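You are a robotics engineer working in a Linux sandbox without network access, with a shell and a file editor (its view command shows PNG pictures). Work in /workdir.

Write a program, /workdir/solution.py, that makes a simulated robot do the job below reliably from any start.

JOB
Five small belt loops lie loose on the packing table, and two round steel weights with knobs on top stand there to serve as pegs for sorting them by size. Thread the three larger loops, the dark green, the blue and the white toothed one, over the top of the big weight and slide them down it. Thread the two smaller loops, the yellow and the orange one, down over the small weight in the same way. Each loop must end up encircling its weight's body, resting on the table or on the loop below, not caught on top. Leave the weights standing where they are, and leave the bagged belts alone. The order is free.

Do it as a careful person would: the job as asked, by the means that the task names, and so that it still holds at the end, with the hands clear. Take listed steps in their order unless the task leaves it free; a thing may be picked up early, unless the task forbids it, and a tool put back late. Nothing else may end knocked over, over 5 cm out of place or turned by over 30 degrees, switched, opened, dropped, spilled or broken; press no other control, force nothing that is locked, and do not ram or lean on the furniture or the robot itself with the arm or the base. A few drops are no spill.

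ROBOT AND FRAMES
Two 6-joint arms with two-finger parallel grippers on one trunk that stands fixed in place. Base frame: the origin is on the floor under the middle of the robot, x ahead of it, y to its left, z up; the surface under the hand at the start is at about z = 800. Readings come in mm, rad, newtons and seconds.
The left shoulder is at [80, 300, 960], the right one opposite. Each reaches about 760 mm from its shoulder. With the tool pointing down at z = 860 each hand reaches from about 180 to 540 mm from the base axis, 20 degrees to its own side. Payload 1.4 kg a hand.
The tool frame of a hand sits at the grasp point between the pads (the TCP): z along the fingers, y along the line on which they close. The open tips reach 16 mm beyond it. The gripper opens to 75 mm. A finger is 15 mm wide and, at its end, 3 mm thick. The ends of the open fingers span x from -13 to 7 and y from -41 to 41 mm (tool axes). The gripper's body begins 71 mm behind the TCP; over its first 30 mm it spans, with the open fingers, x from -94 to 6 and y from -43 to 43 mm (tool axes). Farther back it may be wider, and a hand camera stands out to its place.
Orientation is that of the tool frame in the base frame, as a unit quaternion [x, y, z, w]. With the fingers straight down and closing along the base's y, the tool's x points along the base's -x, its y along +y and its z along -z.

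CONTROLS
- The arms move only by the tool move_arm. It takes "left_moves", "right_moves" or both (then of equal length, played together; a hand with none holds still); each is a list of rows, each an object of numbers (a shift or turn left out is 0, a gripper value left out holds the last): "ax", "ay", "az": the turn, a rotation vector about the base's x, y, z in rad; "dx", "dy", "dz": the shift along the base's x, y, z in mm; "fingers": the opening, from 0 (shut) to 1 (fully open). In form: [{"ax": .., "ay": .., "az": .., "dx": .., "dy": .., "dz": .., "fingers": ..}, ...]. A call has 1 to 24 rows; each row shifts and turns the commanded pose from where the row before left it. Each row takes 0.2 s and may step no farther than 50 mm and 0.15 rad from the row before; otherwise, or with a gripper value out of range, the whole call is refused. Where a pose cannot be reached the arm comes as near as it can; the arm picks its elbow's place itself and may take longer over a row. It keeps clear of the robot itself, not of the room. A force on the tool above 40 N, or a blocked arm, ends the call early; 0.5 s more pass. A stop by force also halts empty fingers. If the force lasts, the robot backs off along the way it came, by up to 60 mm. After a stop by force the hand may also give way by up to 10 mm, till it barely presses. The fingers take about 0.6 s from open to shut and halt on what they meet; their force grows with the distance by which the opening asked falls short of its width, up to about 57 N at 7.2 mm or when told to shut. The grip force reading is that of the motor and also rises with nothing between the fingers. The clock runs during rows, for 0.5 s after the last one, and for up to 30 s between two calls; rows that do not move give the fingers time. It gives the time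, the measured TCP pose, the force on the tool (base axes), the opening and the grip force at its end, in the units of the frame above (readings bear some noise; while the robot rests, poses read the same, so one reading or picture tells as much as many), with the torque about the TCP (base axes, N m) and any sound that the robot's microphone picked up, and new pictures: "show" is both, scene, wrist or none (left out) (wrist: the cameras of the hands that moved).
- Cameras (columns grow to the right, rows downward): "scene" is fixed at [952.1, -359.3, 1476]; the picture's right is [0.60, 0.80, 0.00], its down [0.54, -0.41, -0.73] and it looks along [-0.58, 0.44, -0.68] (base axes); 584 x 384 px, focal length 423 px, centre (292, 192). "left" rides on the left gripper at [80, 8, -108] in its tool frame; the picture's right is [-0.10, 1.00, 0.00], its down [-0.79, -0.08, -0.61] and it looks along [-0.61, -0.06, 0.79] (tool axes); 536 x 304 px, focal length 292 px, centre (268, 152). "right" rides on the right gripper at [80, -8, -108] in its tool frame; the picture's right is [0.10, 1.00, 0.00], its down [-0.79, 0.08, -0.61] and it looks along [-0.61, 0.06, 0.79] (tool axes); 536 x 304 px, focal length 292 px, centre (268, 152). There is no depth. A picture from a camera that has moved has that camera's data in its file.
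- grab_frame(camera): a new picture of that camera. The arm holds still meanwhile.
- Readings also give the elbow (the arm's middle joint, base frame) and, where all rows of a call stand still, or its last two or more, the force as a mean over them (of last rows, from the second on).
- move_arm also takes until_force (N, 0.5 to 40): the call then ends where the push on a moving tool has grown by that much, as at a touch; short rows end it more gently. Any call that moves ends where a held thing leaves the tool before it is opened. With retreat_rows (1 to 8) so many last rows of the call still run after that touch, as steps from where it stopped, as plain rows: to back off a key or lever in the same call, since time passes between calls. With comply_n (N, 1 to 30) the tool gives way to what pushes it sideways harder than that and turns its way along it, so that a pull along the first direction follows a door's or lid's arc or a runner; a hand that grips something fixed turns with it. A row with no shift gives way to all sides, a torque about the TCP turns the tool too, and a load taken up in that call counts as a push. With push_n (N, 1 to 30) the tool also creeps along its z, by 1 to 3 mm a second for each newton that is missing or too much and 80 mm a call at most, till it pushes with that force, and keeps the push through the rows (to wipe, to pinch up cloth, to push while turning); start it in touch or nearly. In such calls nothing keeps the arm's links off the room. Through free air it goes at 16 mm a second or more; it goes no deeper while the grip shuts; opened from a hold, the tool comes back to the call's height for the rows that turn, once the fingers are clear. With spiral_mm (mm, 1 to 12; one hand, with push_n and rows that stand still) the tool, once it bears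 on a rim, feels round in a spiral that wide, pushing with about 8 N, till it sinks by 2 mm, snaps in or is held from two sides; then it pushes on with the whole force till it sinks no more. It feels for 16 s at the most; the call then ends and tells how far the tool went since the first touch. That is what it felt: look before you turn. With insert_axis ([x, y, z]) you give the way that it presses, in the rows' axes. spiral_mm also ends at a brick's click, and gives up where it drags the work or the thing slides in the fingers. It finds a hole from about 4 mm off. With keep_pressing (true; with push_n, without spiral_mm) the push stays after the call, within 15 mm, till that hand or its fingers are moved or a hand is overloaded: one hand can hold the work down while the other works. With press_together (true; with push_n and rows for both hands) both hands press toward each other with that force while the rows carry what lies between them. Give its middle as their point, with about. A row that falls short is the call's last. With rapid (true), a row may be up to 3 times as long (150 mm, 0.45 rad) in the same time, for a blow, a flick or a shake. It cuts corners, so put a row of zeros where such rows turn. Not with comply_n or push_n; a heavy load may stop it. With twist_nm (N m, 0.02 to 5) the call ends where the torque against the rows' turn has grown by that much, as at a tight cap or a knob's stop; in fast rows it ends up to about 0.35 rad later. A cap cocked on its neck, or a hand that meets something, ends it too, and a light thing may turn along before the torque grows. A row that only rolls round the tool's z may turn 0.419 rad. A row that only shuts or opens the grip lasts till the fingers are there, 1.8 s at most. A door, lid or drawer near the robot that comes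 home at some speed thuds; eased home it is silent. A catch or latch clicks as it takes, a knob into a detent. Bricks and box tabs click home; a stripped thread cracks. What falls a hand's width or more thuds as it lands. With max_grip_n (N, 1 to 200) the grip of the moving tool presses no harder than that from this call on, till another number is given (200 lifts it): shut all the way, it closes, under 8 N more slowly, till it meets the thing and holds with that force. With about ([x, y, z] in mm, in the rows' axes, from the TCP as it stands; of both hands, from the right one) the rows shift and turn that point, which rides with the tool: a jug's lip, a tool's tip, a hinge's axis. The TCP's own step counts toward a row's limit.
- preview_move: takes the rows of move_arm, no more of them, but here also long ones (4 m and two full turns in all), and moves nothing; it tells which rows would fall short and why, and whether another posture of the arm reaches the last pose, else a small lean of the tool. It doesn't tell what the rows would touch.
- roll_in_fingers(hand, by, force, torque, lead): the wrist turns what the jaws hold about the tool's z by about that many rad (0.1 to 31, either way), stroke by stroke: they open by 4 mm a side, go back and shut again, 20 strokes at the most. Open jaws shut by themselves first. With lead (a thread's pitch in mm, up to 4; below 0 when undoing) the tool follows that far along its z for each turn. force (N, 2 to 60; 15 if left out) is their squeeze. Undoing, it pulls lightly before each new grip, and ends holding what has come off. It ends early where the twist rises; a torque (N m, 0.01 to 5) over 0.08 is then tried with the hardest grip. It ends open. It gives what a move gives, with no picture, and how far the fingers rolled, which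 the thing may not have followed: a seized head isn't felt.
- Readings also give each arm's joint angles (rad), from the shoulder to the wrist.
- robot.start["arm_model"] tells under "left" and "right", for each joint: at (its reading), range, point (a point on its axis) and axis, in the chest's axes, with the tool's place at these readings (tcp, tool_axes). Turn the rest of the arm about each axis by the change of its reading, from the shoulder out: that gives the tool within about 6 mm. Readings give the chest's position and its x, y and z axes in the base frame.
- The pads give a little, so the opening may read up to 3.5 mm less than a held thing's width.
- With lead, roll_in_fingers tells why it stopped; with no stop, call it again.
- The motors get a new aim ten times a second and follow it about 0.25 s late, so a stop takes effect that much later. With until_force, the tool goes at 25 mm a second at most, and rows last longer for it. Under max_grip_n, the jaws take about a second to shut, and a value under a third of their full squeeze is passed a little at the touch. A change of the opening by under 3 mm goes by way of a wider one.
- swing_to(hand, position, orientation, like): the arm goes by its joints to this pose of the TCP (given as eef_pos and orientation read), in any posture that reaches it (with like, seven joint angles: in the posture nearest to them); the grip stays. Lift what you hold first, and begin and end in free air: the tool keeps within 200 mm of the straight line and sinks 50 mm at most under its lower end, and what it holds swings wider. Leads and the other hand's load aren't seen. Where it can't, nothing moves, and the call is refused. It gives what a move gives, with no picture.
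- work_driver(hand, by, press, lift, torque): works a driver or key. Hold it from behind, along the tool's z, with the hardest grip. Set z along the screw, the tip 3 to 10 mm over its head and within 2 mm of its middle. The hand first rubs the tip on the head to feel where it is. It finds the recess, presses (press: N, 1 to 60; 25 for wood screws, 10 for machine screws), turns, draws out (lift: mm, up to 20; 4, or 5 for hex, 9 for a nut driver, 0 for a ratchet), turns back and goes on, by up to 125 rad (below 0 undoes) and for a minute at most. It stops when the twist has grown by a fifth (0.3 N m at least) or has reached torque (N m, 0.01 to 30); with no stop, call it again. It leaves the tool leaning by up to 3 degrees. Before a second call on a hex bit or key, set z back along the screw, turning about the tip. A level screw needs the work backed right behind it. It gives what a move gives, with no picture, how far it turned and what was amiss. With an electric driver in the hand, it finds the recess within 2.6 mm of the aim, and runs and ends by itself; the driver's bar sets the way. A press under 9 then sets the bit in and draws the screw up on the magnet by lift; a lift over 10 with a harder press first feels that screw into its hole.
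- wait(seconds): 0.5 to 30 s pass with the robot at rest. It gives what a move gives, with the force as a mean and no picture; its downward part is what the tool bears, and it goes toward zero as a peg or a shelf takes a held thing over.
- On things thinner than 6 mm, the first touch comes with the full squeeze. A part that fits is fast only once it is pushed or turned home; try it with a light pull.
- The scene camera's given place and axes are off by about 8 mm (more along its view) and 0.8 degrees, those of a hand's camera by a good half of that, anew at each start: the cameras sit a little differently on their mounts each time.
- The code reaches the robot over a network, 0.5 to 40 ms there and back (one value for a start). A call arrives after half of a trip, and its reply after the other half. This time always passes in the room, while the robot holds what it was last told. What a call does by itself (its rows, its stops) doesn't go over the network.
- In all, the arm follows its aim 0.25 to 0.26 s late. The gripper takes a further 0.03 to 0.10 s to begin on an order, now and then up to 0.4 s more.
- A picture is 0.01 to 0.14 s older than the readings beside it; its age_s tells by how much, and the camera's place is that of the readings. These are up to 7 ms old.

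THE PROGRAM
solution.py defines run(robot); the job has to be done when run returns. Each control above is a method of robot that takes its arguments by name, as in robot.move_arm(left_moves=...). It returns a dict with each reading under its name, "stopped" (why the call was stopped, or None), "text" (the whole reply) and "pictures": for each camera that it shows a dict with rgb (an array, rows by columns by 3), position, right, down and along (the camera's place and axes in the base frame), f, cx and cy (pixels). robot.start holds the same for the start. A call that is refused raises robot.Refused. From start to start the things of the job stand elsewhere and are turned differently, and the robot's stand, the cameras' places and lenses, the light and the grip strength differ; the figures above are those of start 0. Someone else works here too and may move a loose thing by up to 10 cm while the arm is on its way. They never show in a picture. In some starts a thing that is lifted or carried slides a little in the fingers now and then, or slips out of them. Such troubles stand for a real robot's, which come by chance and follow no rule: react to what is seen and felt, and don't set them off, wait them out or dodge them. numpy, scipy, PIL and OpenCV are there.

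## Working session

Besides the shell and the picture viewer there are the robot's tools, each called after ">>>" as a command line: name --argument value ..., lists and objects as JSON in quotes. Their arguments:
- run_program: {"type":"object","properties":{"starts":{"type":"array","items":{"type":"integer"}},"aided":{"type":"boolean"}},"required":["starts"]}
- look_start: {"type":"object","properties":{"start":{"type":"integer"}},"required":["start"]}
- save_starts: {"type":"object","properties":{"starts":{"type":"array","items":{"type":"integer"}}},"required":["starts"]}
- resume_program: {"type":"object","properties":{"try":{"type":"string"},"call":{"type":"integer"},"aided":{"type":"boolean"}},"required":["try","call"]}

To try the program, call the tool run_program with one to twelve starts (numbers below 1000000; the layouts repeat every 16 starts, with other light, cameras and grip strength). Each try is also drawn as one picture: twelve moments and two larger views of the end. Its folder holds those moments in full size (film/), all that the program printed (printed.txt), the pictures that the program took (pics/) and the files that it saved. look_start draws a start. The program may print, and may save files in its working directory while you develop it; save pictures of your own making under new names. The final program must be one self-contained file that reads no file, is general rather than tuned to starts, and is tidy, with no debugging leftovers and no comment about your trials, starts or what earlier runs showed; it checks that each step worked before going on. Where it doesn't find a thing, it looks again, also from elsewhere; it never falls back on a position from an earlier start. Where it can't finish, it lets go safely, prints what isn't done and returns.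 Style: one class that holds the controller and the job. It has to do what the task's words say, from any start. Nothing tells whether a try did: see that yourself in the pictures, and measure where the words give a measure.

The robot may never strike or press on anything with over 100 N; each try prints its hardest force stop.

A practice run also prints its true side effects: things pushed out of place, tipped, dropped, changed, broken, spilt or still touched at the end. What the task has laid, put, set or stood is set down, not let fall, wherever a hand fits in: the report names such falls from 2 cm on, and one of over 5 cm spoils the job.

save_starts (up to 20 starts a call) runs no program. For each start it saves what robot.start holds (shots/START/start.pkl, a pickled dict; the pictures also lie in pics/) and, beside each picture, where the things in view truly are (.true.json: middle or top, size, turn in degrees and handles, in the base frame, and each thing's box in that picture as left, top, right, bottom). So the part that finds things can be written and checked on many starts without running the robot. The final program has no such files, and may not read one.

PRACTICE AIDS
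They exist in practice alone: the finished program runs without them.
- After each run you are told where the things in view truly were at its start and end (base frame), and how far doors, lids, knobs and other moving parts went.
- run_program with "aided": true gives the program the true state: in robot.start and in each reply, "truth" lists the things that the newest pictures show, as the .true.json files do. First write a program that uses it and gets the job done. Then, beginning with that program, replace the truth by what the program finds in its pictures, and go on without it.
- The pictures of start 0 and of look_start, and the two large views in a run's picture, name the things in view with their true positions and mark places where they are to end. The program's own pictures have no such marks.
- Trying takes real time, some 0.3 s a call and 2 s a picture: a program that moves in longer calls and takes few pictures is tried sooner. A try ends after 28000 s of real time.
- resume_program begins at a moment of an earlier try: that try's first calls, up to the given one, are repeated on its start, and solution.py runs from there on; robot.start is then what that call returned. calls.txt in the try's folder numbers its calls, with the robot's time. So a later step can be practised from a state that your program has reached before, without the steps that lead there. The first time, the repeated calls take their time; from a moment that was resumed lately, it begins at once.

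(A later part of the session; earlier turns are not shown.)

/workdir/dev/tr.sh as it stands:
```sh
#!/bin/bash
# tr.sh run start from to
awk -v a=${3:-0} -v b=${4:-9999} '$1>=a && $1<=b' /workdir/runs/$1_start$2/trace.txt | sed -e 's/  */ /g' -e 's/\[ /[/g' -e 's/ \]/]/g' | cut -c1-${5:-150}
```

```bash
cd /workdir; grep -n "STAGED" runs/039_start170/trace.txt; dev/tr.sh 039 170 48 160 170 | grep -v "rel seen" | head -150
```

```text
41: 28  63.0 STAGED blue big 107.03828871807039
75: 52 107.8 STAGED yellow small 68.97180657003963
 48 102.0 move l [659.4 90.9 813.2] lean 35 hd -20 miss [0.1 1.1 -7.2] rot 0.4 F [-3.6, 0.5, 3.5] op 1.3 T
 49 103.2 grip 6.3 -> 6.7
 50 104.7 move l [659.3 89.8 832.4] lean 36 hd -20 miss [0.3 -0.1 2.4] rot 0.2 F [-4.9, 1.9, -1.6] op 6.7 T
 51 105.5 TRUTH yellow [485.0, 40.0, 901.0] -> [644.0, 134.0, 806.0] tilt 0
 51 105.5 match v13 yellow 0.65 [1.3 -0.8 -8.3] [-0.1 -0.7 -0.1] n 80 sp 3.0
 52 107.8 move l [659.1 89.8 903.2] lean 36 hd -20 miss [-1.4 0.3 -2.3] rot 0.6 F [-5.6, 2.3, -1.1] op 6.7 
 52 107.8 STAGED yellow small 68.97180657003963
 53 111.9 move l [300. 380. 950.] lean 0 hd 17 miss [-0. 1.8 -1.5] rot 0.8 F [4.1, -0.2, 1.4] op 6.7 
 54 111.9 discover v16 None blue [697.3 -53.6 800.] 0 [675.0, -34.0, 808.0] 0
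 54 111.9 discover v16 None white [520. -95.3 800.] 0 [490.0, -70.0, 808.0] 0
 54 111.9 discover v16 None orange [448.6 192.7 800.] 0 [417.0, 225.0, 804.0] 0
 54 111.9 discover v16 None yellow [667.8 109.4 800.] 0 [644.0, 134.0, 806.0] 0
 54 111.9 discover v16 None green [691.8 -173.5 800.] 0 [670.0, -154.0, 806.0] 0
 54 111.9 discover v16 None big [607.3 -112.6 800.] 0 [581.0, -89.0, 833.0] 0
 54 111.9 discover v16 None small [615.8 146.8 800.] 0 [590.0, 176.0, 819.0] 0
 55 119.1 move r [480.6 -112.8 903.1] lean 12 hd 24 miss [4.8 -0.3 0.9] rot 0.8 F [-6.5, -4.1, -0.4] op 74.9 
 56 119.8 match v17 white 0.74 [-6.5 -4.5 8.1] [-2. -1.4 0.] n 150 sp 37.3
 56 119.8 fix [27.7 -17.1 1.5] [2.5 -3.1 -0.]
 56 119.8 match v17 big 0.74 [2.8 -4.4 -0.] [-0.2 -0. 0.] n 107 sp 15.0
 56 119.8 CHOOSE white None right lean 35 nu 70 excess -0
 57 122.3 move r [484.6 -111.2 904.8] lean 11 hd 24 miss [2.1 0.9 3.6] rot 0.6 F [-5.7, -3.7, -2.4] op 74.9 
 58 124.3 move r [527.3 -133. 903.1] lean 35 hd 20 miss [0.3 -0.5 1.6] rot 0.5 F [5.2, 2.5, -0.1] op 30.0 
 59 126.0 move r [527.3 -133. 847.1] lean 35 hd 20 miss [1.8 -0.3 2.5] rot 0.3 F [-0.2, 0.6, 2.7] op 30.0 
 60 126.8 match v18 white 0.69 [2.2 1.3 -7.5] [0.8 0.5 -0.] n 137 sp 6.9
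 60 126.8 fix [25. -17.7 7.9] [1.7 -3.7 0.]
 61 128.4 move r [527.3 -133. 845.5] lean 35 hd 20 miss [0.7 0.4 3.1] rot 0.2 F [-2.0, -0.4, 0.0] op 30.0 
 62 130.6 move r [527.3 -133. 810.1] lean 35 hd 20 miss [1.4 -0. -5.2] rot 0.3 F [-3.3, -1.3, 5.5] op 30.0 T
 63 131.8 move r [527.3 -133. 821.7] lean 35 hd 20 miss [1. 0.8 4.1] rot 0.5 F [-0.5, 0.0, -2.6] op 30.0 T
 64 132.8 move r [527.3 -133. 821.7] lean 35 hd 20 miss [0.8 -0.7 3.6] rot 0.4 F [0.5, -0.6, -3.1] op 30.0 
 65 133.7 move r [527.3 -133. 821.7] lean 35 hd 20 miss [-1. 1.1 3.2] rot 0.2 F [0.0, 1.0, -0.8] op 30.0 
 66 134.7 move r [527.3 -133. 821.7] lean 35 hd 20 miss [-0.2 -1.2 1.3] rot 0.2 F [0.3, 0.5, -2.5] op 30.0 
 67 135.8 grip 0.0 -> 2.3
 68 138.4 move r [528.8 -131. 919.2] lean 35 hd 20 miss [0.1 -1.5 -0.1] rot 0.3 F [-0.5, 0.1, -2.3] op 2.3 
 69 139.2 match v19 white 0.69 [9.4 2.2 2.6] [0.3 -1.3 0.] n 87 sp 5.0
 70 140.9 move r [508.8 -64. 917.6] lean 35 hd 18 miss [1.5 -1.3 3.9] rot 0.3 F [-5.3, -2.9, -0.6] op 2.3 
 71 141.7 match v20 white 0.64 [0.1 0.5 -0.5] [0.1 0. 0.] n 89 sp 5.0
 71 141.7 match v20 big 0.76 [-0.6 -2.7 0.3] [-0.6 -0.5 -0.] n 230 sp 11.3
 71 141.7 match v20 blue 0.79 [12.2 -11.9 -1.9] [-0. -0.2 -0.] n 78 sp 15.0
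 71 141.7 match v20 green 0.82 [7.8 -12.9 -1.8] [-0.1 -0.2 -1.2] n 111 sp 15.0
 71 141.7 DESCENT white (array([0., 0., 74.]), 7.2) (array([0. , -1. , 49.1]), 6.2) (array([0., -5., 11.]), 2.2)
 72 144.9 move r [601.4 -156.4 917.3] lean 34 hd 10 miss [2.2 1. 0.6] rot 0.2 F [-6.6, -2.6, -1.7] op 2.3 
 73 146.1 move r [601.4 -156.4 897.3] lean 34 hd 10 miss [2.8 0.7 3.3] rot 0.7 F [-0.3, 0.8, 1.6] op 2.3 
 74 146.8 match v21 white 0.67 [0.4 0.3 -0.1] [0.1 -0.2 0.] n 89 sp 5.0
 74 146.8 match v21 big 0.74 [1.3 7. 1.8] [0.8 0.5 -0.] n 115 sp 6.0
 75 148.9 move r [601.1 -156.7 897.5] lean 33 hd 10 miss [0.4 0.5 0.9] rot 0.1 F [-6.6, -2.8, -1.8] op 2.3 
 76 149.7 match v22 white 0.65 [0.2 -0.1 -0.1] [0.2 0.2 -0.] n 89 sp 5.0
 76 149.7 match v22 big 0.74 [-0.5 2.5 -0.1] [0.3 0.1 -0.] n 116 sp 4.0
 77 151.7 move r [600.9 -156.5 897.7] lean 34 hd 10 miss [-0.2 2. -0.1] rot 0.4 F [-6.6, -2.7, -0.8] op 2.3 
 78 153.4 move r [600.9 -157.5 872.8] lean 34 hd 10 miss [1.3 0.7 1.9] rot 0.4 F [0.1, -0.3, 0.8] op 2.3 
 79 154.2 match v23 white 0.62 [-0.1 0.2 -0.1] [-0. 0.3 -0.] n 82 sp 5.0
 79 154.2 match v23 big 0.78 [-0.4 0.8 -0.5] [0.1 -0. -0.] n 116 sp 2.6
 80 157.5 move r [600.9 -161.7 834.8] lean 34 hd 10 miss [1.7 0.3 2.9] rot 0.4 F [0.3, 0.8, 1.7] op 2.3 T
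 81 158.2 match v24 white 0.68 [-0.3 -0.7 0.6] [-0.3 -0.5 0.] n 58 sp 5.0
 81 158.2 match v24 big 0.70 [1.3 -2. -0.7] [-0.1 0.3 -0.] n 45 sp 2.7
 82 160.2 move r [598.3 -163.1 832.5] lean 34 hd 10 miss [0.9 -1.1 2.4] rot 0.5 F [5.7, 1.8, -1.6] op 2.3 T
 83 161.3 grip 7.3 -> 6.5
 84 162.7 move r [597.4 -162. 842.1] lean 34 hd 10 miss [-0.9 -0.4 -0.9] rot 0.3 F [0.5, -0.3, -1.9] op 6.5 T
 85 163.4 TRUTH white [578.0, -93.0, 817.0] -> [578.0, -95.0, 808.0] tilt 0
 85 163.4 match v25 white 0.25 [0.3 -0.2 0.6] [0.8 -0.7 0.] n 60 sp 3.0
 86 166.2 move r [598.3 -161.6 903.6] lean 34 hd 11 miss [-1.2 -0.5 -4.9] rot 0.0 F [-0.2, -0.1, -2.2] op 6.5 
 87 167.6 move r [550.6 -136.8 903.5] lean 24 hd 18 miss [-0.8 1.2 -1.8] rot 0.4 F [-4.7, -3.2, -0.8] op 74.5 
 88 168.3 match v26 big 0.84 [-2.1 -2.3 4.1] [-0.8 -0.4 0.] n 233 sp 11.2
 88 168.3 fix [26.4 -21.8 5.2] [2.1 -3.7 -0.]
 88 168.3 match v26 blue 0.75 [2. 3.2 -3.9] [0. -0.3 -0.] n 71 sp 15.0
 88 168.3 match v26 white 0.63 [0.9 0.2 0.1] [-0. -0.4 0.] n 100 sp 4.0
 89 171.8 move r [625.3 -66.5 902.8] lean 40 hd 3 miss [3.3 0.9 -1.2] rot 0.3 F [5.1, 2.0, 1.8] op 74.5 
 90 172.5 match v27 blue 0.72 [2.1 0.1 -3.7] [0.2 -1.1 -0.] n 110 sp 12.4
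 90 172.5 fix [26.3 -21.6 10.7] [1.9 -2.6 -0.]
 90 172.5 match v27 green 0.77 [1.2 2.2 0.8] [-0.4 -0. -0.4] n 65 sp 15.0
 90 172.5 CHOOSE blue None right lean 47 nu 90 excess 270
 91 175.2 move r [703.4 -100.4 902.] lean 47 hd -0 miss [-2.2 0.6 -8.4] rot 5.2 F [5.6, 2.6, 0.9] op 29.6 
 92 177.2 move r [703.4 -100.4 845.5] lean 47 hd -0 miss [0.9 -0.6 5.] rot 0.9 F [-1.4, -0.3, 0.7] op 29.6 
 93 178.0 match v28 big 0.30 [11.6 9.6 2.3] [0.6 0.7 -0.] n 155 sp 5.7
 93 178.0 match v28 small 0.00 [0. 0. 0.] [0. 0. 0.] n 0 sp 5.7
 93 178.0 match v28 blue 0.38 [3.3 5.7 2.9] [0.1 0.9 0.] n 36 sp 6.7
 93 178.0 SETBACK the blue loop is not under the hand
 94 181.1 move r [702.5 -99.8 902.2] lean 48 hd 0 miss [-0.3 -0.2 -11.6] rot 4.0 F [-1.9, -1.6, -1.9] op 29.6 
 95 182.5 move r [625.3 -66.5 902.8] lean 40 hd 3 miss [4.3 2.2 -1.3] rot 0.6 F [-8.5, -7.0, -2.9] op 74.7 
 96 183.2 match v29 blue 0.70 [1.6 0.8 -1.1] [0. -0.3 -0.] n 113 sp 12.8
 96 183.2 fix [25.3 -22.4 12.3] [1.9 -2.3 -0.]
 96 183.2 match v29 green 0.75 [0.4 -1.5 0.4] [-0.3 0.1 0.] n 64 sp 15.0
 96 183.2 CHOOSE blue None right lean 47 nu 90 excess 308
 97 185.9 move r [703.4 -100.4 902.] lean 47 hd -0 miss [1.2 -0.9 -5.4] rot 4.1 F [0.1, 0.4, 2.1] op 29.8 
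 98 187.9 move r [703.4 -100.4 845.5] lean 47 hd -0 miss [1.9 0.4 1.7] rot 1.0 F [-4.0, -1.9, 0.5] op 29.8 
 99 188.6 match v30 big 0.40 [8.6 8.1 3.6] [0.6 0.7 0.] n 156 sp 5.6
 99 188.6 match v30 small 0.00 [0. 0. 0.] [0. 0. 0.] n 0 sp 5.6
 99 188.6 match v30 blue 0.40 [2.7 2.7 3.3] [0.1 1.1 -0.] n 42 sp 6.6
 99 188.6 SETBACK the blue loop is not under the hand
100 191.6 move r [701.5 -100.8 902.] lean 48 hd -0 miss [0.2 0.2 -3.8] rot 2.8 F [0.4, 1.5, -1.2] op 29.8 
101 193.0 move r [625.3 -66.5 902.8] lean 40 hd 3 miss [-11.9 2.4 -6.3] rot 2.9 F [-6.9, -6.3, -2.1] op 74.7 
102 193.8 TRUTH white [578.0, -95.0, 808.0] -> [578.0, -93.0, 808.0] tilt 0
102 193.8 TRUTH big [581.0, -89.0, 833.0] -> [577.0, -87.0, 833.0] tilt 0
102 193.8 match v31 blue 0.69 [1.9 1.2 0.9] [0.1 -0.1 0.] n 113 sp 12.6
102 193.8 fix [23.7 -23.5 11.6] [1.8 -2.1 -0.]
102 193.8 match v31 green 0.77 [-0.6 -0.1 0.5] [-0.2 0.2 -0.4] n 64 sp 15.0
102 193.8 SETBACK the blue loop or its goal is out of reach
103 196.3 move r [625.3 -66.5 902.8] lean 40 hd 3 miss [0.9 -1.5 4.9] rot 0.8 F [-1.3, -0.7, 0.7] op 74.7 
104 197.1 match v32 blue 0.73 [-2.3 -1.3 -0.5] [0. 0.3 0.] n 109 sp 10.0
104 197.1 fix [25.5 -22.2 11.8] [1.8 -2.4 -0.]
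104 197.1 CHOOSE blue None right lean 47 nu 90 excess 349
105 199.6 move r [703.4 -100.4 902.] lean 47 hd -0 miss [-0.1 -0.2 0.3] rot 3.8 F [4.6, 1.6, 2.3] op 30.0 
106 201.4 move r [703.4 -100.4 845.5] lean 47 hd -0 miss [3.6 -0.2 7.7] rot 0.2 F [7.3, 3.5, 0.9] op 30.0 
107 202.2 match v33 big 0.33 [4.7 9. 3.7] [-0.1 0.7 0.] n 131 sp 5.5
107 202.2 match v33 small 0.00 [0. 0. 0.] [0. 0. 0.] n 0 sp 5.5
107 202.2 match v33 blue 0.00 [0. 0. 0.] [0. 0. 0.] n 34 sp 6.5
107 202.2 SETBACK the blue loop is not under the hand
108 205.4 move r [698.8 -100. 902.1] lean 47 hd 0 miss [1. 1.8 3.9] rot 2.1 F [2.6, 1.1, -0.2] op 30.0 
109 206.8 move r [625.3 -66.5 902.8] lean 40 hd 3 miss [-9.6 2.5 -10.7] rot 2.7 F [-7.1, -7.3, -2.1] op 74.9 
110 207.6 TRUTH white [578.0, -93.0, 808.0] -> [577.0, -91.0, 808.0] tilt 0
110 207.6 TRUTH big [577.0, -87.0, 833.0] -> [573.0, -86.0, 833.0] tilt 0
110 207.6 match v34 blue 0.66 [6.1 2.6 3.4] [0. -0.8 0.] n 115 sp 12.4
110 207.6 fix [21. -24.8 9.8] [1.8 -1.6 -0.]
110 207.6 match v34 green 0.79 [-1.2 -0.1 1.] [-0.3 0.4 -0.] n 68 sp 15.0
110 207.6 match v34 big 0.71 [-8.4 5.4 5.9] [0. 0.4 0.] n 118 sp 15.0
110 207.6 SETBACK the blue loop or its goal is out of reach
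111 212.5 move r [656. -139.8 902.] lean 47 hd 54 miss [4.3 0.3 4.9] rot 1.4 F [-1.7, 0.2, 1.2] op 74.9 
112 213.2 match v35 blue 0.78 [-9.7 3.5 -3.9] [1.1 2.7 -0.] n 107 sp 14.4
112 213.2 fix [25.9 -26.2 12.9] [0.6 -4.2 0.]
112 213.2 match v35 big 0.71 [3.9 -1.3 2.9] [-0.2 0.3 0.] n 178 sp 15.0
112 213.2 SETBACK the blue loop or its goal is out of reach
113 216.1 move r [656. -139.8 902.] lean 47 hd 54 miss [3.8 -0.2 5.7] rot 1.3 F [-4.6, -0.9, -0.4] op 74.9 
114 216.8 match v36 blue 0.77 [0.9 0.1 0.5] [0.1 0.2 0.] n 114 sp 10.0
114 216.8 fix [24.8 -26.2 12.4] [0.6 -4.4 0.]
114 216.8 match v36 big 0.73 [-0.4 -0.5 3.1] [-0.3 0.3 -0.] n 182 sp 15.0
114 216.8 SETBACK the blue loop or its goal is out of reach
115 219.3 move r [651.1 -139.6 902.5] lean 46 hd 54 miss [2.8 0.1 6.4] rot 0.9 F [-4.1, 0.1, -0.3] op 74.9 
116 220.3 move r [656. -139.8 902.] lean 47 hd 54 miss [0.8 -1.2 3.9] rot 0.4 F [2.3, 0.4, 0.2] op 74.9 
117 221.1 match v37 blue 0.79 [-0.2 -0.3 0.2] [-0.1 0.1 0.] n 114 sp 10.0
117 221.1 fix [24.9 -26.1 11.9] [0.7 -4.5 0.]
117 221.1 match v37 big 0.72 [0.4 0.6 2.4] [-0.3 0.3 -0.] n 177 sp 15.0
117 221.1 SETBACK the blue loop or its goal is out of reach
118 223.4 move r [656. -139.8 902.] lean 47 hd 54 miss [2.2 -1.2 3.5] rot 0.8 F [-0.6, 0.5, -2.3] op 74.9 
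119 224.2 match v38 blue 0.79 [0.4 0.1 0.7] [-0.1 0. 0.] n 114 sp 10.0
119 224.2 fix [24.4 -26.3 11.1] [0.7 -4.5 0.]
119 224.2 match v38 big 0.71 [0.1 -0.2 2.3] [-0.2 0.1 -0.] n 178 sp 15.0
119 224.2 SETBACK the blue loop or its goal is out of reach
120 226.8 move r [656. -139.8 902.] lean 47 hd 54 miss [0.4 -1.5 -2.1] rot 0.1 F [2.1, 0.3, 0.9] op 74.9 
121 227.6 match v39 blue 0.77 [0.1 0.2 -0.2] [0.1 -0. 0.] n 105 sp 10.0
121 227.6 fix [24.5 -26.2 11.5] [0.6 -4.5 0.]
121 227.6 match v39 big 0.73 [0.2 0.6 2.4] [-0.3 0.2 -0.] n 148 sp 15.0
121 227.6 SETBACK the blue loop or its goal is out of reach
122 233.5 move r [300. -380. 950.] lean 0 hd -17 miss [-0.2 0.9 -3.1] rot 0.3 F [3.3, 0.7, 0.9] op 74.9 
123 237.1 move l [605.1 109.6 903.5] lean 24 hd -0 miss [1.5 0. 0.9] rot 0.4 F [-12.6, 4.1, -1.6] op 75.0 
124 237.9 match v40 yellow 0.67 [8.7 3.6 0.6] [1. -0.8 0.] n 117 sp 26.5
124 237.9 fix [23.5 -24.1 -1.2] [2.1 1. 0.]
124 237.9 match v40 small 0.66 [-3.2 3.1 -1.5] [-0.1 -0. -0.] n 246 sp 15.0
124 237.9 CHOOSE yellow None left lean 35 nu 80 excess 29
125 240.9 move l [657.4 85.7 903.1] lean 35 hd -10 miss [-1.8 0.5 1.] rot 0.4 F [3.7, -0.7, 1.4] op 30.6 
126 242.7 move l [657.4 85.7 842.9] lean 35 hd -10 miss [0.5 -1.8 2.4] rot 0.5 F [0.6, -0.4, 2.0] op 30.6 
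127 243.5 match v41 yellow 0.67 [-0. -1.7 0.6] [-0.7 -0.3 -0.] n 108 sp 6.5
```

```bash
cd /workdir; awk '/STAGED orange/{f=1} f' runs/039_start166/trace.txt | sed -e 's/  */ /g' -e 's/\[ /[/g' | cut -c1-170 | head -120
```

```text
 51 101.6 STAGED orange small 64.7148289568364
 52 105.7 move l [300. 380. 950.] lean 0 hd 17 miss [-0.9 0.8 -2. ] rot 0.4 F [2.1, -0.1, 0.6] op 6.7 
 53 105.7 discover v16 None blue [432.3 -241.6 800. ] 0 [425.0, -241.0, 808.0] 0
 53 105.7 discover v16 None white [471.5 -126.8 800. ] 0 [466.0, -126.0, 808.0] 0
 53 105.7 discover v16 None orange False False [702.0, 124.0, 804.0] 0
 53 105.7 discover v16 None yellow [705.5 -50.1 800. ] 0 [700.0, -52.0, 806.0] 0
 53 105.7 discover v16 None green [622.9 -242.6 800. ] 0 [617.0, -242.0, 806.0] 0
 53 105.7 discover v16 None big [616.1 -86.5 800. ] 0 [609.0, -88.0, 833.0] 0
 53 105.7 discover v16 None small [631.8 131.7 800. ] 0 [631.0, 130.0, 819.0] 0
 54 112.2 move l [368.8 141.7 992.6] lean 6 hd -27 miss [-1.4 -0.5 1.5] rot 0.2 F [-1.5, 1.0, -0.6] op 75.0 
 55 112.9 fix [25.1 23. -8.3] [-3. 2. -0.]
 55 112.9 fix [10.1 27.1 -12.8] [-3.8 1.5 -0. ]
 55 112.9 discover v17 left orange False False [702.0, 124.0, 804.0] 0
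 56 115.2 move l [489.8 151.8 993.5] lean 24 hd -19 miss [-1.3 -0.6 -0. ] rot 0.4 F [1.3, -0.5, 1.2] op 75.0 
 57 115.9 fix [14.5 14.8 -6.5] [-3.6 2.2 -0. ]
 57 115.9 fix [9. 13.9 -7.2] [-3.7 2.1 -0. ]
 57 115.9 discover v18 left orange [723.5 119.7 800. ] 0 [702.0, 124.0, 804.0] 0
 58 119.2 move l [656.6 162.2 903.1] lean 35 hd -32 miss [-2.9 -1.1 -2.2] rot 1.9 F [-9.2, 2.0, -1.9] op 75.0 
 59 120.0 match v19 orange 0.60 [-6.9 11.1 -1.9] [-0.5 -0.8 -0. ] n 114 sp 13.7
 59 120.0 fix [17.4 1.9 -4.2] [-3.2 2.9 0. ]
 59 120.0 CHOOSE orange None left lean 47 nu 70 excess 47
 60 122.5 move l [723.7 143.6 902. ] lean 47 hd -20 miss [0.1 0.1 -4.5] rot 1.1 F [-4.0, 0.4, 0.1] op 29.6 
 61 124.5 move l [723.7 143.6 837.6] lean 47 hd -20 miss [3.4 -0.7 6.8] rot 1.0 F [-11.7, 2.6, 0.3] op 29.6 
 62 125.2 match v20 orange 0.68 [-0.7 -1.5 1.8] [0.4 -0.5 0. ] n 101 sp 6.6
 62 125.2 fix [18.4 3.5 -6.2] [-3.6 3.3 0. ]
 63 126.6 move l [723.7 143.6 837.6] lean 47 hd -20 miss [3.2 -0.7 8.6] rot 1.0 F [-1.8, 0.6, -1.6] op 29.6 
 64 127.8 move l [723.7 143.6 837.6] lean 47 hd -20 miss [-0.9 -1.5 -2.3] rot 0.3 F [-1.3, -0.5, -1.6] op 29.6 
 65 129.9 move l [723.7 143.6 809. ] lean 47 hd -20 miss [-1. 0.6 -8.2] rot 0.6 F [1.0, -0.1, 3.1] op 29.6 T
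 66 130.9 move l [723.7 143.6 816.8] lean 47 hd -20 miss [-0.4 -1.9 -1.2] rot 0.2 F [-8.9, 2.6, 1.5] op 29.6 T
 67 132.0 grip 0.0 -> 1.1
 68 134.5 move l [727. 145.2 909.8] lean 48 hd -20 miss [-1.1 0.3 -11.5] rot 1.5 F [-11.0, 3.4, -1.5] op 1.1 
 69 135.2 match v21 orange 0.56 [-7.9 3.7 -3. ] [1.7 4. -0. ] n 71 sp 5.0
 70 137.8 move l [522.7 69.4 914.3] lean 47 hd -16 miss [1.2 -3.2 1.3] rot 0.6 F [4.3, -2.0, 0.7] op 1.1 
 71 138.5 match v22 orange 0.71 [-2.8 2.9 1.3] [0.9 -0.1 -0. ] n 73 sp 5.0
 71 138.5 match v22 small 0.72 [9.5 -7.2 -0.5] [0.1 1. 0. ] n 238 sp 13.5
 71 138.5 rel seen [-139.4 -69.4 78.4] true [-133. -77. 78.] tilt 4.2 4 fix [6.9 11.1 -7.8] [-3.7 2.3 -0. ]
 71 138.5 DESCENT orange (array([0. , 0. , 46.6]), 4.5) (array([-0.5, 3. , 30.8]), 1.4) (array([1.5, 3.5, 12. ]), -3.6)
 72 140.9 move l [646.5 151. 910.9] lean 51 hd -10 miss [0. -1.6 0.2] rot 0.3 F [-6.5, 2.1, -1.0] op 1.1 
 73 142.7 move l [646.5 151. 863.5] lean 51 hd -10 miss [1.1 0.3 1. ] rot 0.4 F [0.5, 0.3, 0.8] op 1.1 
 74 143.4 match v23 orange 0.52 [-1.2 0.7 -0. ] [0.2 0.4 -0. ] n 73 sp 5.0
 74 143.4 match v23 small 0.68 [-1.3 3.4 -1.3] [0.2 0.7 -0. ] n 211 sp 6.5
 74 143.4 rel seen [-1.8 -2.9 31.2] true [6. -7. 30.] tilt 0.3 1 fix [7.4 7.9 -6.6] [-3.9 1.6 -0. ]
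 75 145.0 move l [647.6 150.4 863.5] lean 52 hd -10 miss [0.5 0.3 0.9] rot 0.1 F [-6.8, 1.2, 0.4] op 1.1 
 76 146.3 move l [647.1 153.4 847.7] lean 52 hd -10 miss [1.4 0.4 1.5] rot 0.3 F [-1.5, -1.5, 0.9] op 1.1 
 77 147.1 match v24 orange 0.65 [-0.1 0.1 0.2] [-0.1 -0.5 0. ] n 65 sp 5.0
 77 147.1 match v24 small 0.60 [-0.1 3.1 -0. ] [-0. -0.3 -0. ] n 140 sp 2.5
 77 147.1 rel seen [-1.9 -0.4 14. ] true [5. -5. 13.] tilt 0.1 1 fix [7.7 4.7 -6.6] [-3.9 1.9 -0. ]
 78 148.6 move l [647.4 153.3 847.5] lean 51 hd -10 miss [0.6 1. -0.4] rot 0.2 F [-0.5, -0.3, -1.9] op 1.1 
 79 149.3 match v25 orange 0.58 [0.1 -0.1 -0. ] [0.1 -0.1 -0. ] n 73 sp 5.0
 79 149.3 match v25 small 0.67 [0.1 0.2 1.3] [0. -0.1 -0. ] n 150 sp 2.5
 79 149.3 rel seen [-1.1 1.8 14.4] true [5. -2. 13.] tilt 0.1 1 fix [7.7 4.6 -7.9] [-3.9 2. -0. ]
 80 150.9 move l [647.3 153.4 847.4] lean 51 hd -10 miss [0.3 1.4 0.4] rot 0.1 F [-1.4, 1.4, -2.3] op 1.1 
 81 151.9 move l [647.3 153.4 847.4] lean 51 hd -10 miss [0.2 0.8 0.7] rot 0.2 F [3.1, -1.5, -0.4] op 1.1 
 82 153.4 move l [649.3 153.9 828.6] lean 51 hd -10 miss [-3.6 0.7 -14.2] rot 1.6 F [-2.4, -0.4, 5.5] op 1.1 T
 83 154.1 TRUTH small [631.0, 130.0, 819.0] -> [635.0, 129.0, 819.0] tilt 0
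 83 154.1 match v26 orange 0.54 [5.7 -3.6 -0.4] [-0.9 -0.1 0. ] n 58 sp 5.0
 83 154.1 match v26 small 0.67 [3.2 -0.4 -1.3] [-0.1 -0.6 -0. ] n 128 sp 2.5
 83 154.1 rel seen [8.2 -0.5 11.4] true [8. -1. 12.] tilt 1.6 2 fix [4.9 5. -6.6] [-3.9 2.6 -0. ]
 83 154.1 SETBACK the orange loop caught on the small weight
 84 157.2 move l [650.2 153.5 911.9] lean 52 hd -10 miss [-1.9 -1. 0.7] rot 0.3 F [0.4, -0.9, -2.1] op 1.1 
 85 159.1 move l [522.7 69.4 913.8] lean 47 hd -16 miss [0. 0.8 -2.3] rot 0.5 F [4.7, -2.2, 0.0] op 1.1 
 86 159.8 match v27 orange 0.66 [-4. 3.5 0.9] [0.8 -0. -0. ] n 73 sp 5.0
 86 159.8 match v27 small 0.76 [3.4 -7.2 -0.2] [-0.4 0.4 -0. ] n 222 sp 12.5
 86 159.8 rel seen [-130.8 -74.5 82.3] true [-122. -81. 81.] tilt 3.9 4 fix [0.6 11.2 -7.7] [-3.4 2.2 -0. ]
 86 159.8 DESCENT orange (array([0. , 0. , 46.6]), 4.5) (array([-1. , 3. , 30.8]), 1.3) (array([1.5, 3.5, 12. ]), -3.7)
 87 162.5 move l [646.6 150.8 910.7] lean 51 hd -10 miss [0. -3.3 0.9] rot 0.2 F [-7.7, 2.7, -0.9] op 1.1 
 88 164.2 move l [646.6 150.8 863.3] lean 51 hd -10 miss [-0.7 0. 0.9] rot 0.4 F [0.1, 0.5, 1.7] op 1.1 
 89 165.0 match v28 orange 0.53 [-1. 0.4 -0. ] [0. 0.5 0. ] n 73 sp 5.0
 89 165.0 match v28 small 0.68 [-3. 3. -0.9] [0.5 0.4 -0. ] n 208 sp 6.2
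 89 165.0 rel seen [2.3 -2.2 31. ] true [9. -6. 30.] tilt 0.4 1 fix [3.2 8.8 -6.8] [-4. 1.8 -0. ]
 90 166.4 move l [647.5 150.5 863.4] lean 52 hd -10 miss [-1.1 -1.3 2.7] rot 0.2 F [6.0, -2.2, -2.2] op 1.1 
 91 167.4 move l [647.5 150.5 863.4] lean 52 hd -10 miss [-0.1 0.5 2.1] rot 0.2 F [5.2, -1.8, -0.8] op 1.1 
 92 168.7 move l [646.5 153.5 847.6] lean 52 hd -10 miss [1.5 0.2 1.6] rot 0.2 F [-1.1, -0.1, 2.4] op 1.1 
 93 169.4 match v29 orange 0.65 [0.2 -0.4 0.1] [-0.1 -0.4 0. ] n 65 sp 5.0
 93 169.4 match v29 small 0.58 [-0.1 2.9 -0.2] [0. -0.2 -0. ] n 139 sp 2.5
 93 169.4 rel seen [-2.1 -0.5 14. ] true [4. -4. 13.] tilt 0.1 1 fix [3.5 5.9 -6.7] [-4. 2. -0.]
 94 171.0 move l [646.4 153.9 847.5] lean 51 hd -10 miss [0.2 1. -0.2] rot 0.3 F [3.3, -1.6, -1.8] op 1.1 
 95 171.7 match v30 orange 0.60 [0. 0.3 0. ] [0. -0.1 -0. ] n 73 sp 5.0
 95 171.7 match v30 small 0.62 [0.2 0.6 1.3] [-0. -0.1 -0. ] n 144 sp 2.5
 95 171.7 rel seen [-1.3 1.7 14.2] true [5. -2. 13.] tilt 0.1 1 fix [3.4 5.3 -8. ] [-3.9 2.2 -0. ]
 96 173.3 move l [646.4 153.6 847.4] lean 51 hd -10 miss [-0.3 -0.3 -0.9] rot 0.2 F [1.2, -1.3, -2.4] op 1.1 
 97 174.9 move l [648.9 154.1 828.6] lean 51 hd -10 miss [-4.1 0.8 -13.9] rot 2.0 F [-7.3, 1.3, 5.2] op 1.1 T
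 98 175.6 TRUTH small [635.0, 129.0, 819.0] -> [640.0, 128.0, 819.0] tilt 0
 98 175.6 match v31 orange 0.48 [0.3 -0.4 0.5] [-1. -1.3 0. ] n 64 sp 5.0
 98 175.6 match v31 small 0.70 [2.8 -1.1 -1.1] [0.2 0.3 -0. ] n 119 sp 2.5
 98 175.6 rel seen [3.4 3.7 12.2] true [8. 0. 12.] tilt 4.0 3 fix [0.4 6.6 -6.9] [-4.1 1.9 -0. ]
 98 175.6 SETBACK the orange loop caught on the small weight
 99 178.5 move l [650. 154.8 912. ] lean 54 hd -10 miss [0.9 -0.4 0.4] rot 0.2 F [-0.7, -0.4, -2.4] op 1.1 
100 180.4 move l [522.7 69.4 911.6] lean 47 hd -16 miss [-1.1 -0.1 -2.2] rot 0.1 F [4.9, -3.5, -0.4] op 1.1 
101 181.2 match v32 orange 0.71 [-0.5 0.6 -0.4] [1. 1.6 -0. ] n 72 sp 5.0
101 181.2 match v32 small 0.72 [3.1 -8. 1.3] [-0.7 0.2 0. ] n 239 sp 12.6
101 181.2 rel seen [-130.1 -72.6 78.9] true [-122. -80. 79.] tilt 5.0 5 fix [-3. 13.1 -9.2] [-3.4 1.7 -0. ]
101 181.2 DESCENT orange (array([0. , 0. , 46.6]), 4.5) (array([-0.5, 3.5, 30.8]), 1.0) (array([1.5, 3.5, 12. ]), -4.0)
102 183.8 move l [647.5 150.4 910.7] lean 52 hd -10 miss [-1.4 -2.6 -1.5] rot 0.4 F [-6.9, 2.1, -0.3] op 1.1 
103 185.6 move l [647.5 150.4 863.3] lean 52 hd -10 miss [0.9 -0.3 2. ] rot 0.2 F [0.8, 0.6, 1.6] op 1.1 
104 186.3 match v33 orange 0.51 [-0.1 0. -0.2] [0.3 0.2 -0. ] n 73 sp 5.0
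104 186.3 match v33 small 0.69 [-2.3 3.9 -2.3] [0.5 0. -0. ] n 209 sp 6.3
104 186.3 rel seen [1.2 -3.1 31.1] true [7. -7. 30.] tilt 0.3 1 fix [-0.8 9.9 -7. ] [-3.9 1.6 -0. ]
105 188.3 move l [647.6 150.5 863.4] lean 52 hd -10 miss [1.5 -0.6 2.7] rot 0.5 F [0.1, -1.0, -0.8] op 1.1 
106 189.2 move l [647.6 150.5 863.4] lean 52 hd -10 miss [-1.6 -0.1 -2.6] rot 0.5 F [6.2, -2.2, -3.2] op 1.1 
107 190.2 move l [647.6 150.5 863.4] lean 52 hd -10 miss [0.9 1.5 1.7] rot 0.3 F [1.6, -0.3, 1.8] op 1.1 
108 191.2 move l [647.6 150.5 863.4] lean 52 hd -10 miss [0.6 -0.7 -0.2] rot 0.3 F [2.2, -1.0, -2.0] op 1.1 
109 192.5 move l [647.1 154. 847.6] lean 52 hd -10 miss [1.1 0.7 -0.3] rot 0.2 F [0.9, -0.5, 1.9] op 1.1 
110 193.2 match v34 orange 0.60 [-0.8 0.9 0.3] [-0.1 -0.3 0. ] n 73 sp 5.0
110 193.2 match v34 small 0.62 [1. 2.9 0.2] [-0.3 -0.3 0. ] n 159 sp 2.5
110 193.2 rel seen [-3.3 0.8 15.7] true [4. -4. 15.] tilt 0.3 1 fix [-1.5 6.7 -7.1] [-3.6 2. -0. ]
111 194.9 move l [648. 153.1 847.3] lean 51 hd -10 miss [-0.6 0.1 -1.9] rot 0.4 F [-3.1, 0.3, 1.6] op 1.1 
112 195.7 match v35 orange 0.60 [0.6 -0.8 -0.1] [-0. 0.3 0. ] n 73 sp 5.0
112 195.7 match v35 small 0.61 [-0.6 -0.6 0.1] [-0.2 -0.2 0. ] n 162 sp 2.5
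112 195.7 rel seen [1.5 3. 16.9] true [7. -1. 16.] tilt 0.2 1 fix [-0.7 7.1 -7.2] [-3.4 2.2 -0. ]
113 197.4 move l [647.3 153.9 847.5] lean 52 hd -10 miss [1.2 -1.1 3. ] rot 0.5 F [4.0, -1.3, -1.3] op 1.1 
114 198.3 move l [647.3 153.9 847.5] lean 52 hd -10 miss [-0.6 1.3 -1.7] rot 0.3 F [0.9, -0.4, -2.7] op 1.1 
115 199.3 move l [647.3 153.9 847.5] lean 52 hd -10 miss [-1. -0.2 0.5] rot 0.2 F [-2.0, 0.1, 3.5] op 1.1 
116 200.9 move l [649.3 153.9 828.7] lean 52 hd -10 miss [-5.9 1.9 -15.1] rot 2.2 F [-1.2, 0.7, 5.3] op 1.1 T
117 201.6 TRUTH small [640.0, 128.0, 819.0] -> [645.0, 126.0, 819.0] tilt 0
117 201.6 match v36 orange 0.52 [4. -2.8 0.2] [-1.5 -1.3 -0. ] n 55 sp 5.0
117 201.6 match v36 small 0.60 [-1.6 1.2 -0.3] [0.3 0. -0. ] n 156 sp 2.5
117 201.6 rel seen [13.5 -2.5 12. ] true [10. 0. 12.] tilt 4.2 3 fix [0.8 6.1 -7. ] [-3.7 2.2 -0. ]
117 201.6 SETBACK the orange loop caught on the small weight
119 204.5 move l [656.9 150.8 912.4] lean 54 hd -10 miss [-0.2 -0.8 -1.4] rot 0.3 F [-0.6, -0.8, -1.9] op 1.1 
```

```bash
cd /workdir; awk '/CHOOSE green None/{f=1} f' runs/039_start167/trace.txt | sed -e 's/  */ /g' -e 's/\[ /[/g' | cut -c1-170 | head -110
```

```text
 84 154.9 CHOOSE green None left lean 47 nu 20 excess 73
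 85 154.9 CHOOSE green [400. -40. 803.] left lean 47 nu 0 excess 73
 86 161.0 move r [300. -380. 950.] lean 0 hd -17 miss [0.1 -0.2 -1.5] rot 0.3 F [3.2, -1.0, 0.5] op 75.0 
 87 164.8 move l [550.2 18.9 903.1] lean 35 hd -30 miss [1. 0.3 -1.2] rot 0.4 F [-6.2, 4.2, -0.7] op 75.0 
 88 165.5 match v28 green 0.78 [-0.2 2.6 -5.6] [-1.5 -0.5 -2.9] n 113 sp 27.7
 88 165.5 fix [-17.7 -17.4 7.3] [-1.6 0.3 0. ]
 88 165.5 match v28 big 0.77 [-2.2 3.6 3.1] [0.9 0.2 0. ] n 201 sp 15.0
 89 167.7 move l [626.6 19.3 902. ] lean 47 hd -22 miss [0.1 0.2 -2. ] rot 0.3 F [-7.4, 4.0, -1.0] op 30.8 
 90 169.7 move l [626.6 19.3 842.6] lean 47 hd -22 miss [-0.8 0.8 -1.3] rot 0.4 F [0.6, -0.4, 1.7] op 30.8 
 91 170.4 match v29 green 0.74 [0.1 2.1 1.7] [1.3 0.8 1.4] n 102 sp 6.7
 91 170.4 fix [-18.4 -18.6 4.8] [-2.9 -0.5 -0. ]
 92 172.8 move l [625.6 19.4 809. ] lean 47 hd -21 miss [-4.9 2.2 -10.5] rot 1.5 F [-6.8, 3.9, 1.8] op 30.8 T
 93 174.0 move l [625.6 19.4 824.1] lean 47 hd -21 miss [-3. 1.1 -3.2] rot 0.9 F [6.5, -2.4, -2.3] op 30.8 T
 94 174.9 move l [625.6 19.4 824.1] lean 47 hd -21 miss [0.6 -0.7 -0. ] rot 0.1 F [6.3, -3.0, -0.7] op 30.8 
 95 176.1 grip 0.0 -> 6.0
 96 178.4 move l [625.1 18. 914.6] lean 47 hd -21 miss [0.4 -0.3 7.9] rot 0.6 F [-4.8, 2.1, -1.7] op 5.8 
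 97 179.2 match v30 green 0.80 [-3.1 2.1 0.6] [-2. 2.7 6.1] n 73 sp 5.0
 99 180.4 move l [624.7 18.2 916.2] lean 47 hd -21 miss [-0.5 0. 3.1] rot 0.3 F [8.6, -4.0, 0.4] op 5.8 
100 182.0 move l [577.1 116. 915.9] lean 49 hd -26 miss [1.9 -2.2 3.7] rot 0.5 F [1.2, -0.8, -2.5] op 5.8 
101 184.1 move l [577.1 116. 836.9] lean 49 hd -26 miss [-0.6 1.2 -2.2] rot 0.2 F [-1.2, 0.8, 1.4] op 5.8 
102 185.9 move l [577.1 116. 814.9] lean 49 hd -26 miss [-3.1 0.1 -7.5] rot 0.8 F [-1.1, 0.2, 4.3] op 5.8 T
103 187.0 grip 10.8 -> 10.9
104 188.6 move l [580.2 115.9 834.3] lean 49 hd -26 miss [-1.3 0.6 -1.1] rot 0.4 F [-2.6, 1.8, -1.1] op 10.9 T
105 189.3 TRUTH green [631.0, 0.0, 891.0] -> [585.0, 98.0, 806.0] tilt 0
105 189.3 match v32 green 0.82 [-1. 1.4 -13.4] [2.1 2. 1.3] n 89 sp 3.0
106 191.6 move l [581.5 115.3 904. ] lean 50 hd -26 miss [-0.4 -0.3 -1.3] rot 0.2 F [-0.3, 0.3, -1.8] op 10.9 
107 193.8 move l [519.8 100.8 903.4] lean 18 hd -23 miss [0.4 -0.6 -3. ] rot 0.3 F [0.7, -0.4, -0.2] op 74.6 
108 194.5 match v33 green 0.77 [1.1 -3.7 0.7] [0. -0.5 -6.1] n 116 sp 14.1
108 194.5 fix [-18.6 -14.9 4.6] [-2.9 0. 0. ]
108 194.5 match v33 big 0.76 [-8.2 0.2 2.8] [-0.1 0.5 -0. ] n 201 sp 15.0
108 194.5 CHOOSE green None left lean 35 nu 30 excess 28
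109 198.4 move l [542.1 54.2 903.1] lean 35 hd -56 miss [-1.4 -1.4 -1.3] rot 0.4 F [-2.0, -0.5, 0.5] op 29.6 
110 200.4 move l [542.1 54.2 843.7] lean 35 hd -56 miss [-0.8 0.4 -1.3] rot 0.7 F [0.5, -0.2, 1.1] op 29.6 
111 201.1 match v34 green 0.80 [3.3 -0.8 0. ] [-0.1 0.2 -0.5] n 99 sp 7.9
111 201.1 fix [-22.1 -14.1 4.4] [-2.8 -0.2 0. ]
112 203.7 move l [541.9 54.4 810.1] lean 35 hd -56 miss [-0.2 -0.1 -7.5] rot 0.3 F [-4.7, 1.5, 3.9] op 29.6 T
113 204.6 move l [541.9 54.4 822.2] lean 35 hd -56 miss [0.7 -0.6 1.5] rot 0.2 F [-0.1, -0.3, -2.5] op 29.6 T
114 205.8 grip 0.0 -> 1.4
115 208.1 move l [541.6 54.5 915.9] lean 35 hd -57 miss [0.6 -0.4 6.3] rot 0.5 F [1.6, -0.6, 0.1] op 1.4 
116 208.8 match v35 green 0.80 [-3.3 -0.9 1.7] [0.4 0.1 5.4] n 84 sp 5.0
117 210.7 move l [507.5 58.1 914.3] lean 35 hd -38 miss [-0.3 0.1 -0.9] rot 0.5 F [3.1, -1.0, -0.1] op 1.4 
118 211.4 match v36 green 0.80 [-0.2 -0.2 -0. ] [-0.1 0.1 0.3] n 84 sp 5.0
118 211.4 match v36 big 0.73 [2.5 1. 0.6] [0.1 -0.2 0. ] n 211 sp 11.7
118 211.4 rel seen [-0.5 143. 67.6] true [-6. 145. 68.] tilt 0.3 1 fix [-24.3 -14.9 3.8] [-2.9 0. 0. ]
118 211.4 DESCENT green (array([-1. , -2.5, 74. ]), 3.0) (array([-1. , -2.5, 52.1]), 3.0) (array([-1. , -2.5, 44.1]), 3.0)
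119 214.0 move l [496.3 -82.6 914.1] lean 35 hd -56 miss [-0.6 1.4 1.8] rot 0.3 F [7.4, -6.0, 1.9] op 1.4 
120 215.2 move l [496.3 -82.6 894.1] lean 35 hd -56 miss [1.6 -0.7 1.7] rot 0.2 F [-1.4, 1.5, -1.7] op 1.4 
121 216.0 match v37 green 0.79 [0. 0.2 -0. ] [0.2 -0. 0.2] n 84 sp 5.0
121 216.0 match v37 big 0.71 [7.4 -1.9 3.3] [-0.2 -0. 0. ] n 107 sp 6.8
121 216.0 rel seen [-10. 0.1 42.3] true [-10. 1. 43.] tilt 0.5 1 fix [-31.6 -13.3 0.4] [-2.7 0.1 0. ]
122 218.0 move l [496.2 -82.7 894.2] lean 36 hd -56 miss [-0.2 1.9 -5.5] rot 0.8 F [-3.5, 3.2, 1.0] op 1.4 
123 219.0 move l [496.2 -82.7 894.2] lean 36 hd -56 miss [-0.3 1.4 -3.6] rot 0.5 F [-4.0, 0.7, -0.1] op 1.4 
124 220.0 move l [496.2 -82.7 894.2] lean 36 hd -56 miss [-1. 0.6 -2. ] rot 0.6 F [3.9, -3.3, 2.4] op 1.4 
125 220.7 match v38 green 0.83 [0.3 -0.1 0.2] [-0.1 -0.1 0. ] n 83 sp 5.0
125 220.7 match v38 big 0.68 [1.7 1.3 -0. ] [0. -0.2 0. ] n 103 sp 4.0
125 220.7 rel seen [-1.2 -4.4 49.3] true [-2. -3. 50.] tilt 0.5 1 fix [-33. -14.5 0.5] [-2.7 0.3 0. ]
126 222.8 move l [495.9 -82.6 894. ] lean 35 hd -56 miss [0.5 0. -1.2] rot 0.2 F [-3.8, 2.2, -0.4] op 1.4 
127 224.4 move l [495.9 -82.6 872.1] lean 35 hd -56 miss [-1. 2.8 -13.7] rot 1.3 F [1.3, -1.5, 0.8] op 1.4 
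127 224.4 SETBACK the green loop caught on the big weight
128 225.8 move l [496.9 -85.4 914.6] lean 37 hd -56 miss [-1. -0.4 -4.2] rot 1.0 F [4.6, -2.9, 0.4] op 1.4 
129 227.6 move l [507.5 58.1 914.1] lean 35 hd -38 miss [6.4 -4.4 11. ] rot 1.6 F [-3.7, 2.2, -2.1] op 1.4 
130 228.3 match v39 green 0.80 [-0.1 0.1 -0.2] [-0. 0.1 -0.2] n 84 sp 5.0
130 228.3 match v39 big 0.73 [-8.1 3.5 -2.7] [0.1 0.2 -0. ] n 213 sp 13.0
130 228.3 rel seen [4.6 144.7 62. ] true [-1. 147. 62.] tilt 1.4 1 fix [-25.3 -17.8 3. ] [-2.8 0. 0. ]
130 228.3 DESCENT green (array([-1. , -2.5, 74. ]), 3.0) (array([-1. , -2.5, 52.1]), 3.0) (array([-1. , -2.5, 44.1]), 3.0)
131 231.0 move l [496. -82.8 914.2] lean 35 hd -56 miss [1.4 1.3 -2.1] rot 0.4 F [2.0, -1.1, 1.0] op 1.4 
132 232.3 move l [496. -82.8 894.2] lean 35 hd -56 miss [-1.4 1.3 -4.4] rot 0.4 F [3.1, -3.8, 1.6] op 1.4 
133 233.1 match v40 green 0.82 [-0.2 -0.1 -0.1] [0.1 0. 0.1] n 84 sp 5.0
133 233.1 match v40 big 0.66 [7.3 -3.2 2.2] [-0. -0.1 0. ] n 95 sp 6.9
133 233.1 rel seen [-6.8 -0.9 49.3] true [-8. 0. 50.] tilt 0.2 1 fix [-32.5 -14.7 0.8] [-2.8 0.1 0. ]
134 234.8 move l [496.2 -82.7 894.3] lean 36 hd -56 miss [-0.1 0.5 -2.6] rot 0.4 F [2.8, -2.7, 2.8] op 1.4 
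135 235.5 match v41 green 0.83 [-0. -0.1 0.1] [-0.1 -0. 0.1] n 84 sp 5.0
135 235.5 match v41 big 0.69 [0.5 -0. -0.2] [0. -0.2 -0. ] n 105 sp 4.0
135 235.5 rel seen [-1. -3. 50.2] true [-2. -2. 51.] tilt 0.3 0 fix [-32.6 -14.6 1.1] [-2.8 0.3 0. ]
136 238.1 move l [496.2 -82.6 872.3] lean 36 hd -56 miss [-1.1 0.9 -7.7] rot 0.7 F [2.8, -3.0, 1.3] op 1.4 
136 238.1 SETBACK the green loop caught on the big weight
137 239.5 move l [497.3 -83.6 914.5] lean 36 hd -56 miss [-1.6 1.2 -3. ] rot 1.2 F [4.5, -2.8, 1.5] op 1.4 
138 241.3 move l [507.5 58.1 914.4] lean 35 hd -38 miss [5.8 -2.7 10.1] rot 1.6 F [-4.3, 1.8, -3.7] op 1.4 
139 242.1 match v42 green 0.79 [0.2 -0.1 0.2] [-0.1 -0.1 -0.2] n 83 sp 5.0
139 242.1 match v42 big 0.72 [-7.8 2.7 -2.1] [-0. 0.3 -0. ] n 212 sp 12.9
139 242.1 rel seen [5.1 143.5 63. ] true [-1. 146. 63.] tilt 1.3 1 fix [-25.3 -17.2 3.2] [-2.8 0. 0. ]
139 242.1 DESCENT green (array([-1. , -2.5, 74. ]), 3.0) (array([-1. , -2.5, 52.1]), 3.0) (array([-1. , -2.5, 44.1]), 3.0)
140 244.7 move l [496.1 -82.6 913.9] lean 35 hd -56 miss [-1.3 1.1 -2.9] rot 0.4 F [2.8, -2.2, 2.3] op 1.4 
141 246.1 move l [496.1 -82.6 893.9] lean 35 hd -56 miss [-1.9 0.7 -2.2] rot 0.4 F [3.2, -2.9, -0.1] op 1.4 
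142 246.8 match v43 green 0.81 [-0.2 0.1 -0.2] [0.2 0.1 0.1] n 84 sp 5.0
142 246.8 match v43 big 0.66 [7. -3.2 2.6] [-0.2 -0. 0. ] n 97 sp 6.8
142 246.8 rel seen [-6.3 -0.3 46.6] true [-7. 1. 47.] tilt 0.0 1 fix [-32.3 -14.4 0.5] [-2.6 0. 0. ]
143 248.6 move l [496.2 -82.7 894.2] lean 36 hd -56 miss [0.7 0.8 -2.5] rot 0.2 F [2.0, -0.4, 2.1] op 1.4 
144 249.3 match v44 green 0.83 [-0.1 -0.2 -0. ] [-0. 0. -0.] n 84 sp 5.0
144 249.3 match v44 big 0.68 [0.4 -0.1 -0.4] [0.1 -0.2 -0. ] n 102 sp 4.0
144 249.3 rel seen [-1.9 -3.2 50.2] true [-3. -2. 51.] tilt 0.1 0 fix [-32.5 -14.2 1. ] [-2.7 0.2 0. ]
145 251.9 move l [496.3 -82.5 872.2] lean 36 hd -56 miss [-1. 1.9 -13.5] rot 1.0 F [6.9, -5.7, 4.8] op 1.4 
145 251.9 SETBACK the green loop caught on the big weight
147 253.4 move l [497.3 -84.4 914.7] lean 36 hd -56 miss [-0.9 0.2 2.8] rot 0.3 F [6.7, -4.8, 0.3] op 1.4 
148 255.2 move l [370.2 -25.3 914.1] lean 36 hd -76 miss [4.2 -3.9 7.9] rot 1.1 F [-2.0, 1.8, -4.0] op 1.4 
149 257.1 move l [370.2 -25.3 835.1] lean 36 hd -76 miss [-1.8 1.9 -2.5] rot 0.3 F [0.5, -0.7, 1.1] op 1.4 
150 258.9 move l [370.2 -25.3 813.1] lean 36 hd -76 miss [-2.5 1.5 -4.7] rot 0.5 F [-0.6, 0.3, 5.5] op 1.4 T
151 260.0 grip 6.4 -> 6.6
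152 261.6 move l [372.7 -26.8 829.9] lean 36 hd -76 miss [2.5 -2.7 4.2] rot 0.3 F [2.1, -2.2, -1.8] op 6.6 T
153 262.3 TRUTH green [545.0, -45.0, 873.0] -> [428.0, 4.0, 806.0] tilt 0
153 262.3 match v46 green 0.70 [1.2 -3.1 -6.5] [0.5 -0.6 -0.7] n 90 sp 3.0
154 264.8 move l [369.9 -24.4 903.2] lean 36 hd -76 miss [1.7 -2.4 5.6] rot 0.4 F [-0.3, 0.4, -0.7] op 6.6 
155 269.6 move l [300. 380. 950.] lean 0 hd 17 miss [2.9 1.8 5.2] rot 0.5 F [-3.0, -0.9, -1.6] op 6.6 
156 272.9 move r [385. -26.3 902. ] lean 0 hd 40 miss [-0. -0.1 -1.1] rot 0.3 F [-7.2, -5.8, -2.2] op 75.0 
157 273.7 match v47 green 0.85 [9.9 -6.5 -0.3] [-0.6 -0.5 -2.9] n 120 sp 27.9
157 273.7 fix [-22.3 -15.9 0.7] [-1.9 1. -0. ]
157 273.7 match v47 yellow 0.84 [5.6 -2.1 0.7] [0.1 0.2 -0. ] n 73 sp 15.0
157 273.7 match v47 small 0.71 [4.6 -5.7 -1.7] [-0.2 0.4 0. ] n 248 sp 15.0
157 273.7 CHOOSE green None right lean 24 nu 40 excess 6
158 278.5 move r [381.7 -44.3 903.5] lean 24 hd -3 miss [-0.7 0.3 0.6] rot 0.4 F [4.1, 2.0, 0.3] op 30.1 
```

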